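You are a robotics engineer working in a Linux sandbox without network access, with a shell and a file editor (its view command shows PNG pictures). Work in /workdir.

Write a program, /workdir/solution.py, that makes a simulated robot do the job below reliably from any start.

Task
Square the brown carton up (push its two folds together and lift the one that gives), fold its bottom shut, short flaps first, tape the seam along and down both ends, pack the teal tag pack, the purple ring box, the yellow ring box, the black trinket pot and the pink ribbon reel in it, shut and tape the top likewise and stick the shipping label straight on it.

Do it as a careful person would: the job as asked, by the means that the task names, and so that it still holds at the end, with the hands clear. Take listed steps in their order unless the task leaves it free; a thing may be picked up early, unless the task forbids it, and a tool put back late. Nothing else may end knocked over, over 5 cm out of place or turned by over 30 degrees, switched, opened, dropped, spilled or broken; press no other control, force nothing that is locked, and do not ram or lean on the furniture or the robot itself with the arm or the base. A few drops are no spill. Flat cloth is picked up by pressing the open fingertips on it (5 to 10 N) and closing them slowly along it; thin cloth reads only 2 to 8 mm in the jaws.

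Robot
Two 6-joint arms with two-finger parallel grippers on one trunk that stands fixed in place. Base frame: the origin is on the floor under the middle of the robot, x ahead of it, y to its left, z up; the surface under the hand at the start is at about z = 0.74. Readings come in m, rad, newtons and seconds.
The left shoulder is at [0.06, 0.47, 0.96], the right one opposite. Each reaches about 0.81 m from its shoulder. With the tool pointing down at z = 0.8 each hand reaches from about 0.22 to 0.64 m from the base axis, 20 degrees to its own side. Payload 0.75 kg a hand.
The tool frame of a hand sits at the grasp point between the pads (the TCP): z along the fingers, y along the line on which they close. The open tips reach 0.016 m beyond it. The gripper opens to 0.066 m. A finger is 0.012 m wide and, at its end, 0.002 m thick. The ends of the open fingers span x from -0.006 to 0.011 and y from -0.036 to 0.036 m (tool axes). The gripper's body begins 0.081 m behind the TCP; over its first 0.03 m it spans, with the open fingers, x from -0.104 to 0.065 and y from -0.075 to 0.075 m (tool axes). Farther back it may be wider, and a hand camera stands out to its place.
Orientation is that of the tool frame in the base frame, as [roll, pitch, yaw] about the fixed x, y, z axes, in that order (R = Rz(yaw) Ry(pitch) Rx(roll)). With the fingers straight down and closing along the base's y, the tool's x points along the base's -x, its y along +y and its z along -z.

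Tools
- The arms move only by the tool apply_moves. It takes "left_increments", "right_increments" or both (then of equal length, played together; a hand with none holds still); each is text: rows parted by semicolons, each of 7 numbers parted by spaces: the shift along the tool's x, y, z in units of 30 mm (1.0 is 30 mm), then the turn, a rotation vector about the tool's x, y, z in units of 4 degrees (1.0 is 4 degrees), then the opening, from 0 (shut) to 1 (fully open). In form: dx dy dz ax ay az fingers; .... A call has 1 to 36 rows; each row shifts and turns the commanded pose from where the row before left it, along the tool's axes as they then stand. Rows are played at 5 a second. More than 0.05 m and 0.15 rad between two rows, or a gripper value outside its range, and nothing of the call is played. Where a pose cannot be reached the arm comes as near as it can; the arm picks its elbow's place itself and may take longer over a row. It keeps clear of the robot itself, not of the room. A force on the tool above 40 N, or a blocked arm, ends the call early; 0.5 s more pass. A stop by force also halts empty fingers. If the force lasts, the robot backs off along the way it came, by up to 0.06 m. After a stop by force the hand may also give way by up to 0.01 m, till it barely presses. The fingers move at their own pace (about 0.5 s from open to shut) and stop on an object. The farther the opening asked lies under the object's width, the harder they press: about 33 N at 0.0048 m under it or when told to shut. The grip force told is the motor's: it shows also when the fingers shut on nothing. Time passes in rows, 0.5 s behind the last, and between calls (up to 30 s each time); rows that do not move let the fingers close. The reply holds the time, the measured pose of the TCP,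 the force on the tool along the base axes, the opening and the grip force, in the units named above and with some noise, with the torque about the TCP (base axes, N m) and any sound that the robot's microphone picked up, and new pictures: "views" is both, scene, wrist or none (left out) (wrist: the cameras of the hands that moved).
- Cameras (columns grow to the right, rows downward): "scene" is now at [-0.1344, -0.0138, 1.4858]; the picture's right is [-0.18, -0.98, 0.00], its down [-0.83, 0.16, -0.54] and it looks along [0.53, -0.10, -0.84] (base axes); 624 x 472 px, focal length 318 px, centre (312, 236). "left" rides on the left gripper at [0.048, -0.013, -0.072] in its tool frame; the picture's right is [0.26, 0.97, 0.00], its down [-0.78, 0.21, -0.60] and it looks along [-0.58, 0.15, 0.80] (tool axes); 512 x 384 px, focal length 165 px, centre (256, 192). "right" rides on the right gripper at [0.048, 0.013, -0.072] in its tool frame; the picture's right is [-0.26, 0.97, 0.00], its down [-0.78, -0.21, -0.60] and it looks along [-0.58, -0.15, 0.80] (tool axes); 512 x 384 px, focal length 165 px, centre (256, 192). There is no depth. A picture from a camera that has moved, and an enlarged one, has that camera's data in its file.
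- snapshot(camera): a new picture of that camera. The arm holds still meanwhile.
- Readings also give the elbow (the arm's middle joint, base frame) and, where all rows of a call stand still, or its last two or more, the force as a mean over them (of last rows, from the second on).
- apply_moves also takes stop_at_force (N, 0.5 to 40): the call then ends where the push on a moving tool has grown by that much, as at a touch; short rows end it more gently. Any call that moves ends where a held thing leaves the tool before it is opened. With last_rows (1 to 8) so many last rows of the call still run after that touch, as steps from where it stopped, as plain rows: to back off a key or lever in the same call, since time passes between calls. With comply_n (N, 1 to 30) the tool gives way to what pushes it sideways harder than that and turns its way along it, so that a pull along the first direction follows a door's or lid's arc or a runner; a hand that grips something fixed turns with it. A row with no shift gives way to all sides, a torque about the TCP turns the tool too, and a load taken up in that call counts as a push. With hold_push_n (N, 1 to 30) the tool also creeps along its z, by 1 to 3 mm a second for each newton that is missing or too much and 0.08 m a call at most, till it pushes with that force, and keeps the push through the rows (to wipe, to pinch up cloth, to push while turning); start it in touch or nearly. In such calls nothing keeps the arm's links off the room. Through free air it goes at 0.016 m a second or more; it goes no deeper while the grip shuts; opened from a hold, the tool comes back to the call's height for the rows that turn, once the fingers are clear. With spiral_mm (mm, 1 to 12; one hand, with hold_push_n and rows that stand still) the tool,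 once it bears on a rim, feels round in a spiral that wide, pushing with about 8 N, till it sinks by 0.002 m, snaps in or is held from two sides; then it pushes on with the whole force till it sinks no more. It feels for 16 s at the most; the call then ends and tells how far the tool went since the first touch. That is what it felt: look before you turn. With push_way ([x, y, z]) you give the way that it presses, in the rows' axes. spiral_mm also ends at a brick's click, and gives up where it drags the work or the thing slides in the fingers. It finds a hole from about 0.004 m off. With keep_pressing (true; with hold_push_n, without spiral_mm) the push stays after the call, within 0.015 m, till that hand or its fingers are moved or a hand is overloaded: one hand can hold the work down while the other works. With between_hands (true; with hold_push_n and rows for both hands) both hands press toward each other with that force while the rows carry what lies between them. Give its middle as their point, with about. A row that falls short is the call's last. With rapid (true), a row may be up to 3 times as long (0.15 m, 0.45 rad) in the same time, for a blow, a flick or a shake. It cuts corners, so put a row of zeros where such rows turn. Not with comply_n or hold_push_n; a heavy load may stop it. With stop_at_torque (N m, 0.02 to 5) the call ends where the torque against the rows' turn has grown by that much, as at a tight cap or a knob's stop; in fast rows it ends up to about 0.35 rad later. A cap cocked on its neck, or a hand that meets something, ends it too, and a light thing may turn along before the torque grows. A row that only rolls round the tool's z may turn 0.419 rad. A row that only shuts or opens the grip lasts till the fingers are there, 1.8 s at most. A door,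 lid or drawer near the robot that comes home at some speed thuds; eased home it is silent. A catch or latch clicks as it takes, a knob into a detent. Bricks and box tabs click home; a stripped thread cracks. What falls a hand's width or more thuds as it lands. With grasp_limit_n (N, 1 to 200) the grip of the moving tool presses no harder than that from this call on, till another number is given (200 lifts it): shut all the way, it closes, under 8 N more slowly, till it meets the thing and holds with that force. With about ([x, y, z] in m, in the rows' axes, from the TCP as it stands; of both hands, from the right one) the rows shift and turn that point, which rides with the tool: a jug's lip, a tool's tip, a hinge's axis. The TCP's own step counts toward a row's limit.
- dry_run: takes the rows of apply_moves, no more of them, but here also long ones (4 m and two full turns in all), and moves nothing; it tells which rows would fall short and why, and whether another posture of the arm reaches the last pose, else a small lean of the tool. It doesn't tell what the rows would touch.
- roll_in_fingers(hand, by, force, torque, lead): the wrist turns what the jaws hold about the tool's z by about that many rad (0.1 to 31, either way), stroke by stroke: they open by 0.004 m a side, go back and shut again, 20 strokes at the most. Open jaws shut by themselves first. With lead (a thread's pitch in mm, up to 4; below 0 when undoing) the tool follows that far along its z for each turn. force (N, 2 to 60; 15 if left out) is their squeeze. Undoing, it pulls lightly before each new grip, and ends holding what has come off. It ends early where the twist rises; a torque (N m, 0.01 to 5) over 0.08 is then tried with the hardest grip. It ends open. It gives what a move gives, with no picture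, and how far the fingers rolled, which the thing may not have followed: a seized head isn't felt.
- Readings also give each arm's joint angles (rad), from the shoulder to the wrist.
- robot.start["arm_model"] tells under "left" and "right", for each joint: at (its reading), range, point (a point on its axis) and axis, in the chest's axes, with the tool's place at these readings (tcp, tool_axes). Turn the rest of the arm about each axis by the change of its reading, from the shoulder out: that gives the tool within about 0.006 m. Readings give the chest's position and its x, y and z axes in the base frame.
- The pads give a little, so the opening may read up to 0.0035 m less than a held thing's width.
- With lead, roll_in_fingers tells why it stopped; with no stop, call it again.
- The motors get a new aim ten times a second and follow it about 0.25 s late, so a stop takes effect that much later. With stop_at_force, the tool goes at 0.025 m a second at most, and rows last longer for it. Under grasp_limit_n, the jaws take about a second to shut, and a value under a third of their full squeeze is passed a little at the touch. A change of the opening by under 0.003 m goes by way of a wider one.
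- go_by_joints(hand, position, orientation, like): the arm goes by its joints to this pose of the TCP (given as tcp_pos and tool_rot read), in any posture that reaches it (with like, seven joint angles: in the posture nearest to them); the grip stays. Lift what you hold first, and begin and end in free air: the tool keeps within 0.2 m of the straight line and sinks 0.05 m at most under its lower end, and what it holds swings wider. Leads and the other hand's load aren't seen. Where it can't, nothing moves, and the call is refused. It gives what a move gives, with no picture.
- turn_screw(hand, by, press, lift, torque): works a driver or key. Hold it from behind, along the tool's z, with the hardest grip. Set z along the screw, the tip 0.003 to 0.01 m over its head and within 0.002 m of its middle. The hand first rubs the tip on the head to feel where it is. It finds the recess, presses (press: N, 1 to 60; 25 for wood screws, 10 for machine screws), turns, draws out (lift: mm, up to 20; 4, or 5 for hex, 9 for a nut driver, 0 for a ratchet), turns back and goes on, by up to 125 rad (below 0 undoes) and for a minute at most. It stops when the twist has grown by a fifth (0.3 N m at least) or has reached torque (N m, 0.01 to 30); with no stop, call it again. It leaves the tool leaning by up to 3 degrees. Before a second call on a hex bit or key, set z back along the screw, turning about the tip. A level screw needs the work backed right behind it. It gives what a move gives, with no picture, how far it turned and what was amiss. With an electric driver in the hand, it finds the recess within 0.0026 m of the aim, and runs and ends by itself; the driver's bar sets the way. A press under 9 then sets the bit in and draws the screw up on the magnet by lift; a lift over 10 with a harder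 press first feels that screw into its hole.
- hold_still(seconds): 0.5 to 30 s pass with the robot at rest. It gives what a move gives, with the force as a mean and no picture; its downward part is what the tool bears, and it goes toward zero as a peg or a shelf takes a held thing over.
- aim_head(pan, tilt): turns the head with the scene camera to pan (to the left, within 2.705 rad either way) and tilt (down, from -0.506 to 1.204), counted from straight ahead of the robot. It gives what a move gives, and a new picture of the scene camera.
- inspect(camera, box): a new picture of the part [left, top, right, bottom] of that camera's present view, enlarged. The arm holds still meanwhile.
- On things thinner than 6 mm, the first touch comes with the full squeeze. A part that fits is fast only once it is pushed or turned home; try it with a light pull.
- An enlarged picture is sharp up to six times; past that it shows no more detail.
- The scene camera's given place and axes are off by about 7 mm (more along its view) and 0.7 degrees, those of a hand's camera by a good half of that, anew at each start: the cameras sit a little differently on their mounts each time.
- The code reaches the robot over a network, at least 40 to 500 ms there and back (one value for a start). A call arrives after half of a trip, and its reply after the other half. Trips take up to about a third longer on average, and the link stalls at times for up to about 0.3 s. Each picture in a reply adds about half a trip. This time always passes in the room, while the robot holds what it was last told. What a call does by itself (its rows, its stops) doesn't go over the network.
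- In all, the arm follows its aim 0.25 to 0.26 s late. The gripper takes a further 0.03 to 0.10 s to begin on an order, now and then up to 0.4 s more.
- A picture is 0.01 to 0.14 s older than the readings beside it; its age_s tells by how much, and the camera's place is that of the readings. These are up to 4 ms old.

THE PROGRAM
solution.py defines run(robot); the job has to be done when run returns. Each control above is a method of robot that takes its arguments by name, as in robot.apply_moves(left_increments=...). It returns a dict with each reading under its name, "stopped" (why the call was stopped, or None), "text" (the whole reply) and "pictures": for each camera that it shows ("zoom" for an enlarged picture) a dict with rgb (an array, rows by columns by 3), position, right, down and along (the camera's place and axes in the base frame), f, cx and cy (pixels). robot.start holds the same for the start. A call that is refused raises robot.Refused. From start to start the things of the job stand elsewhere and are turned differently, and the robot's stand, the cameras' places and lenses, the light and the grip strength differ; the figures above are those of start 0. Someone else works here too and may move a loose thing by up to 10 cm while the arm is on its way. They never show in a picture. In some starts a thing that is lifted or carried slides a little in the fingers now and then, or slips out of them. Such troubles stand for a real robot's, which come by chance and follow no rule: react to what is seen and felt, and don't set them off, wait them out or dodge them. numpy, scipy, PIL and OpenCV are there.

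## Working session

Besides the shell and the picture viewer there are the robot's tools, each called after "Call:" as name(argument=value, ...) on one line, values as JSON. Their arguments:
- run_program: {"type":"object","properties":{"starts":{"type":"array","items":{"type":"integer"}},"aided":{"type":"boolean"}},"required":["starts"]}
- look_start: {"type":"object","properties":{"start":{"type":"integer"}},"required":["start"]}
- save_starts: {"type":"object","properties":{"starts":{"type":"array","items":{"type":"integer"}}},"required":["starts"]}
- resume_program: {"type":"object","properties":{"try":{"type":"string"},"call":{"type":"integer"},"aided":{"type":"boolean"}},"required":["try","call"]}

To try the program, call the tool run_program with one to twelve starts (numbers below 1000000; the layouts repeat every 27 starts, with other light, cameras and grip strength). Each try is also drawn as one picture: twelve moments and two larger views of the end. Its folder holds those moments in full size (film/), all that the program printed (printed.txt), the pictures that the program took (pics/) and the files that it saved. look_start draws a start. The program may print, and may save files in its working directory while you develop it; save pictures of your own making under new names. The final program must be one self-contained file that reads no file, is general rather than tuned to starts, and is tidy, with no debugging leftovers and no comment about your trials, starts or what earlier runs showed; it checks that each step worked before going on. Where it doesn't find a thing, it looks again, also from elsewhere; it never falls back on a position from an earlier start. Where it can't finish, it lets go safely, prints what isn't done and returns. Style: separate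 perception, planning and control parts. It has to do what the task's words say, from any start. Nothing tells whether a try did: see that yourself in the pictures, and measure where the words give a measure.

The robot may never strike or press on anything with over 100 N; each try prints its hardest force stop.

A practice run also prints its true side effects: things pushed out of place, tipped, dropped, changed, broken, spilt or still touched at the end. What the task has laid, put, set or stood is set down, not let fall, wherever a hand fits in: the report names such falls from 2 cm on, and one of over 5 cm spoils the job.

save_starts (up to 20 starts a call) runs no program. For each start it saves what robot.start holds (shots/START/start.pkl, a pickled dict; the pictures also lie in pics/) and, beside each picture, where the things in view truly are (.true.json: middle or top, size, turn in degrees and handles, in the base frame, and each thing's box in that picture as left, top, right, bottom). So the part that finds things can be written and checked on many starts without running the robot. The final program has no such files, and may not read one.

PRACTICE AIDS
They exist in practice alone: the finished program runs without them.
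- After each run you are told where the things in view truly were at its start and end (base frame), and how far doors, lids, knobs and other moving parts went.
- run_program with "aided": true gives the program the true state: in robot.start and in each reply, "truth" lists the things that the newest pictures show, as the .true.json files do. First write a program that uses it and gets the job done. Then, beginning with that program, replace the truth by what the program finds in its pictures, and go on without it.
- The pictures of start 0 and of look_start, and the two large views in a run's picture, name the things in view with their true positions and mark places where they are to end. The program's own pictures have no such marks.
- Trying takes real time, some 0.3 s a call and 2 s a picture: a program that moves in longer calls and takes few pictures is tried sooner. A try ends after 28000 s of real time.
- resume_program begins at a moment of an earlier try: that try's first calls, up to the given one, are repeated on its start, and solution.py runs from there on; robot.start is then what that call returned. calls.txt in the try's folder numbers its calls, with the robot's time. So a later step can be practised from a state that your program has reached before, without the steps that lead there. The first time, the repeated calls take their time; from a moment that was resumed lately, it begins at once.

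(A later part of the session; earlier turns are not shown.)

View /workdir/tmp/m.png

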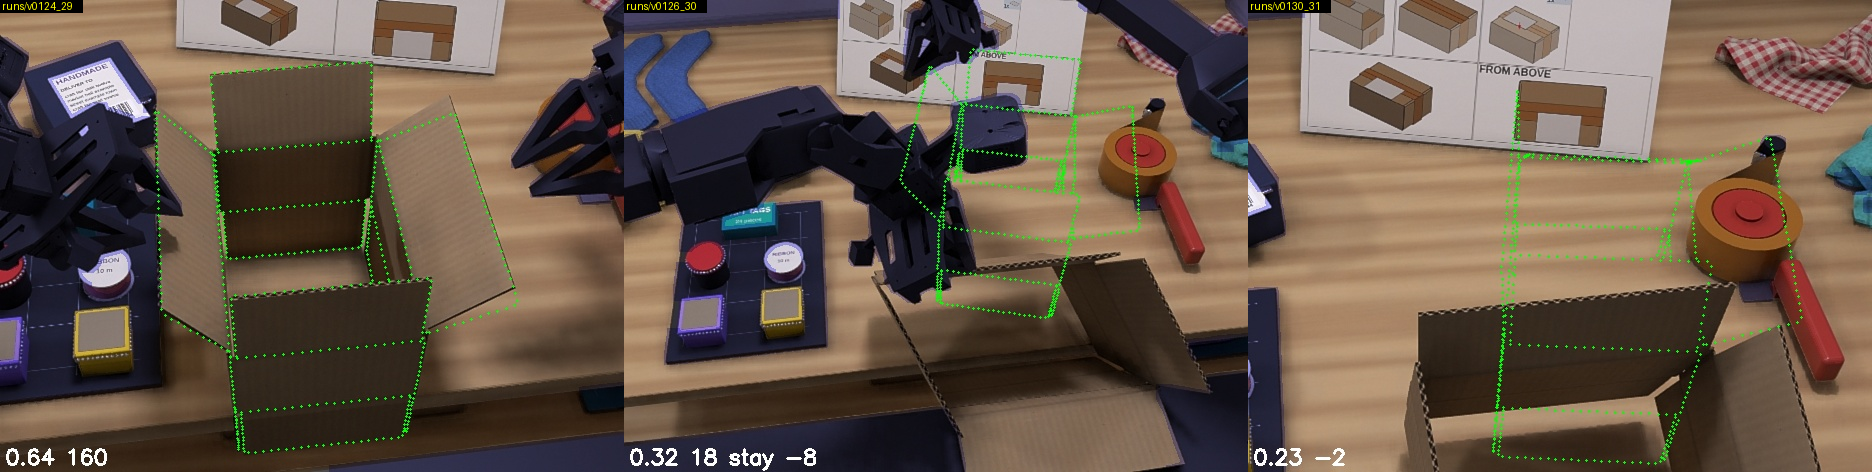

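```bash
cd /workdir; ./lg 80 2 "== step 6" ; echo; ./lg 80 5 "== step 6" | grep -v "SEE upright 0.36. -0.25"
```

```text
== step 6 call 297 t 660 
  teal [0.377 0.067 0.748] 87 q0.70 c0.42 err [ 0. -3.]
  SEE upright 0.363 -0.265 -1 sh92 fl [-56 -26 -53 -37] q0.65 | err [-1. -3.  2.] btf=-53 ltf=-27 bw=92 lw=88 bbf=90 lbf=90 rtf=-33
  teal [0.386 0.072 0.748] 87 q0.39 c0.00 err [-41. -16.]
   off [ 5. -9.  0.]
Trying again, as the teal tag pack is not in the fingers.
== step 6 call 306 t 682 
  teal [0.431 0.086 0.748] -85 q0.64 c0.42 err [-1. -3.]
  SEE upright 0.363 -0.265 -1 sh92 fl [-56 -26 -53 -37] q0.65 | err [-1. -3.  2.] btf=-53 ltf=-27 bw=92 lw=88 lbf=90 bbf=90 rtf=-33
Trying again, as no hand can get at the teal tag pack.
== step 6 call 309 t 685 
  teal [0.431 0.086 0.748] -85 q0.63 c0.40 err [-1. -3.]
  SEE upright 0.363 -0.265 -0 sh91 fl [-56 -26 -53 -37] q0.65 | err [-1. -3.  2.] btf=-53 ltf=-27 bw=92 lw=88 lbf=90 bbf=90 rtf=-33
Trying again, as no hand can get at the teal tag pack.
== step 6 call 312 t 689 
  teal [0.431 0.086 0.748] -85 q0.63 c0.40 err [-1. -3.]
  SEE upright 0.363 -0.265 -0 sh91 fl [-56 -26 -53 -37] q0.65 | err [-1. -3.  2.] btf=-53 ltf=-27 bw=92 lw=88 lbf=90 bbf=90 rtf=-33
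Trying again, as no hand can get at the teal tag pack.
NOT DONE: halted in step 6
== step 6 call 315 t 692 end

== step 6 call 281 t 630 
  teal [0.499 0.208 0.748] -0 q0.66 c0.37 err [ 9. -4.]
  teal [0.497 0.206 0.748] 0 q0.67 c0.00 err [ 7. -6.]
   off [-2. -2.  0.]
Trying again, as a move ended early: stopped in row 5 (left hand): the force on the tool passed its limit at 43 N (the readings are from after the sto
== step 6 call 288 t 649 
  teal [0.499 0.209 0.748] -1 q0.66 c0.37 err [ 9. -3.]
  teal [0.497 0.206 0.748] 0 q0.68 c0.00 err [ 7. -6.]
   off [-1. -2.  0.]
== step 6 call 301 t 678 
  teal [ 0.324 -0.023  0.74 ] -0 q0.68 c0.37 err [ 7. -3.]
  teal [ 0.323 -0.018  0.74 ] -1 q0.67 c0.00 err [6. 2.]
   off [-1.  5.  0.]
  [set] r e[-1.  1.  0.] F[-1. -0.  2.] w42.9 fbf=90 bbf=90 lbf=90 rbf=90 bw=92 ftf=-55 lw=88 rw=88
  teal [ 0.364 -0.224  0.748] 0 q0.58 c0.00 err [3. 0.]
   off [-2.  6.  0.]
== step 7 call 317 t 708 
  purple [0.328 0.259 0.748] -90 q0.62 c0.40 err [ 9. -3.]
  SEE upright 0.370 -0.265 2 sh92 fl [-57 -30 -52 -38] q0.66 | err [ 7. -4.  2.] btf=-54 ltf=-30 bw=92 lw=88 lbf=90 bbf=90 rtf=-35
  purple [0.326 0.258 0.748] -89 q0.58 c0.00 err [ 7. -4.]
   off [ 1. -2.  0.]
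== step 7 call 330 t 736 
  purple [ 0.321 -0.02   0.74 ] -0 q0.64 c0.25 err [ 7. -3.]
  SEE upright 0.370 -0.265 2 sh92 fl [-57 -30 -52 -38] q0.66 | err [ 8. -4.  2.] btf=-54 ltf=-30 bw=92 lw=88 lbf=90 bbf=90 rtf=-35
  purple [ 0.32  -0.015  0.74 ] -0 q0.53 c0.00 err [6. 2.]
   off [-1.  5.  0.]
  [set] r e[-0.  0. -0.] F[ 0. -1.  2.] w46.2 lbf=90 fbf=90 lw=88 bbf=90 ftf=-55 ltf=-30 bw=92 rbf=90
  purple [ 0.312 -0.22   0.748] 7 q0.57 c0.00 err [4. 3.]
   off [2. 9. 0.]
== step 8 call 346 t 766 
  yellow [0.327 0.159 0.748] -0 q0.64 c0.26 err [ 8. -3.]
  SEE upright 0.370 -0.265 2 sh92 fl [-57 -30 -52 -38] q0.65 | err [ 8. -4.  2.] btf=-54 ltf=-30 bw=92 lw=88 lbf=90 bbf=90 rtf=-35
  yellow [0.325 0.16  0.748] -0 q0.51 c0.00 err [ 6. -2.]
   off [-2.  2.  0.]
== step 8 call 359 t 792 
  yellow [ 0.321 -0.019  0.74 ] -1 q0.67 c0.14 err [ 7. -3.]
  SEE upright 0.370 -0.265 2 sh92 fl [-57 -30 -52 -38] q0.65 | err [ 8. -4.  2.] btf=-54 ltf=-30 bw=92 lw=88 lbf=90 bbf=90 rtf=-35
  yellow [ 0.319 -0.012  0.74 ] -1 q0.51 c0.00 err [5. 4.]
   off [-2.  7.  0.]
  [set] r e[-0. -1.  0.] F[ 0. -0.  2.] w47.4 bw=92 bbf=90 lbf=90 lw=88 btf=-54 fbf=90 ltf=-30 rbf=90
  yellow [ 0.317 -0.303  0.748] 1 q0.50 c0.00 err [2. 1.]
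   off [-0.  5.  0.]
== step 9 call 375 t 824 
  black [0.415 0.259 0.748] -0 q0.56 c0.58 err [ 9. -3.]
  SEE upright 0.370 -0.265 2 sh92 fl [-57 -29 -52 -39] q0.62 | err [ 8. -4.  2.] btf=-54 ltf=-30 bw=92 lw=88 lbf=90 bbf=90 rtf=-35
  black [0.413 0.259 0.748] -0 q0.47 c0.00 err [ 7. -3.]
   off [-2. -0.  0.]
== step 9 call 388 t 852 
  black [ 0.322 -0.02   0.74 ] -0 q0.61 c0.51 err [ 7. -3.]
  SEE upright 0.370 -0.265 2 sh92 fl [-57 -29 -52 -39] q0.62 | err [ 8. -4.  2.] btf=-54 ltf=-30 bw=92 lw=88 lbf=90 bbf=90 rtf=-35
  black [ 0.321 -0.016  0.74 ] 0 q0.46 c0.00 err [6. 1.]
   off [-1.  3.  0.]
  [set] r e[3. 0. 1.] F[-2. -1.  0.] w45.9 rw=88 rbf=90 fbf=90 rtf=-35 bbf=90 ftf=-55 bw=92 lbf=90
  black [ 0.426 -0.215  0.748] 2 q0.50 c0.00 err [3. 1.]
   off [-0.  9.  0.]
== step 10 call 404 t 883 
  pink [0.415 0.159 0.748] -0 q0.60 c0.27 err [ 9. -3.]
  SEE upright 0.370 -0.265 2 sh92 fl [-57 -29 -52 -39] q0.62 | err [ 8. -4.  2.] btf=-54 ltf=-30 bw=92 lw=88 lbf=90 bbf=90 rtf=-35
  pink [0.413 0.158 0.748] -0 q0.47 c0.00 err [ 7. -4.]
   off [-2. -0.  0.]
== step 10 call 417 t 911 
  pink [ 0.322 -0.019  0.74 ] -0 q0.62 c0.30 err [ 7. -3.]
  SEE upright 0.370 -0.265 2 sh92 fl [-57 -29 -52 -39] q0.62 | err [ 8. -4.  2.] btf=-54 ltf=-30 bw=92 lw=88 lbf=90 bbf=90 rtf=-35
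  pink [ 0.322 -0.013  0.74 ] -0 q0.49 c0.00 err [7. 3.]
   off [-0.  6.  0.]
  [set] r e[0. 1. 1.] F[-2. -2.  1.] w50.5 bbf=90 bw=92 rbf=90 rw=88 fbf=90 btf=-54 rtf=-35 lbf=90
  pink [ 0.414 -0.296  0.748] 2 q0.48 c0.00 err [3. 1.]
   off [1. 9. 0.]
== step 11 call 433 t 942 
  SEE upright 0.370 -0.265 2 sh92 fl [-57 -29 -52 -39] q0.60 | err [ 8. -4.  2.] btf=-54 ltf=-30 bw=92 lw=88 lbf=90 bbf=90 rtf=-35
  pinch [2.3, 2.5]
== step 11 call 443 t 961 
  SEE upright 0.384 -0.097 -0 sh93 fl [-58   2 -56 -37] q0.61 | err [ 9. -3.  2.] ftf=-55 btf=-52 bw=92 ltf=-30 fbf=90 bbf=90 lw=88 rtf=-35
  [creased] l e[-1. -1. -1.] F[-3.  7.  0.] w0.1 | r e[23. -7. 20.] F[ 5. -3. 14.] w0.0 rtf=-25 bw=92 rw=88 bbf=90 rbf=90 fbf=90 btf=-52 lbf=90
== step 11 call 451 t 988 
  SEE upright 0.301 -0.089 -5 sh93 fl [-59  14 -55 -23] q0.68 | err [ 8. -3.  2.] btf=-52 bw=92
  pinch [2.5, 2.5]
== step 11 call 463 t 1013 
  SEE upright 0.380 -0.099 0 sh93 fl [-58   5 -56 -26] q0.63 | err [ 6. -4.  2.] btf=-54 ftf=-55 bw=92 ltf=-26 fbf=90 bbf=90 lw=88 rtf=-22
  [creased] l e[ 3.  3. -5.] F[-3.  5.  1.] w0.3 | r e[24. -6. 22.] F[ 4. -2. 15.] w0.2 rtf=-22 rw=88 bw=92 bbf=90 fbf=90 rbf=90 btf=-54 lbf=90
== step 11 call 471 t 1039 
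  SEE upright 0.302 -0.093 -5 sh93 fl [-58  14 -56 -21] q0.69 | err [ 8. -3.  2.] btf=-54 bw=92
  pinch [2.4, 2.4]
== step 11 call 483 t 1064 
  SEE upright 0.381 -0.099 -0 sh93 fl [-58   5 -55 -24] q0.63 | err [ 6. -4.  2.] btf=-54 ftf=-55 bw=92 ltf=-26 fbf=90 bbf=90 lw=88 rtf=-20
  [creased] l e[-2. -2. -1.] F[-4.  6.  1.] w0.0 | r e[25. -7. 21.] F[ 5. -3. 15.] w0.1 rtf=-23 bw=93 rw=87 bbf=90 rbf=90 fbf=90 btf=-54 lbf=90
== step 11 call 491 t 1091 
  SEE upright 0.302 -0.090 -6 sh92 fl [-59  14 -56 -20] q0.70 | err [ 8. -4.  2.] btf=-54 bw=93
  pinch [2.3, 2.2]
== step 11 call 503 t 1115 
  SEE upright 0.381 -0.099 -0 sh93 fl [-58   5 -56 -23] q0.64 | err [ 6. -4.  2.] btf=-54 ftf=-55 bw=93 ltf=-27 fbf=90 bbf=90 lw=87 rtf=-19
  [creased] l e[-0. -1. -1.] F[-2.  6.  1.] w0.0 | r e[24. -6. 21.] F[ 5. -2. 16.] w0.3 rtf=-22 bw=93 rw=87 bbf=90 rbf=90 fbf=90 btf=-54 lbf=90
== step 11 call 511 t 1142 
  SEE upright 0.302 -0.090 -6 sh93 fl [-58  16 -56 -20] q0.69 | err [ 8. -3.  2.] btf=-54 bw=93
  pinch [2.6, 2.4]
== step 11 call 523 t 1167 
  SEE upright 0.382 -0.099 -0 sh93 fl [-57   5 -56 -21] q0.62 | err [ 7. -3.  2.] btf=-54 ftf=-55 bw=93 ltf=-28 fbf=90 bbf=90 lw=87 rtf=-18
  [creased] l e[-2. -1. -1.] F[-3.  5.  1.] w0.0 | r e[23. -5. 21.] F[ 4. -2. 15.] w0.1 rtf=-22 bw=93 rw=87 bbf=90 rbf=90 fbf=90 btf=-54 lbf=90
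NOT DONE shut and tape the top
== step 11 call 531 t 1194 end
```

```bash
cd /workdir && ls && wc -l src/*.py
```

```text
build.py
dry.py
exp
geo.py
lg
lib.py
mont.py
old
p0000.pic
pics
py
runs
shots
solution.py
src
start0
tmp
tr.py
v0000_1.jpg
v0000_2.jpg
vt.py
   232 src/a_geom.py
   207 src/b_control.py
   217 src/c_cameras.py
   201 src/d_edges.py
   264 src/e_things.py
   279 src/m_plan.py
    61 src/n_gun.py
   794 src/p_job.py
   170 src/z_dev.py
  2425 total
```

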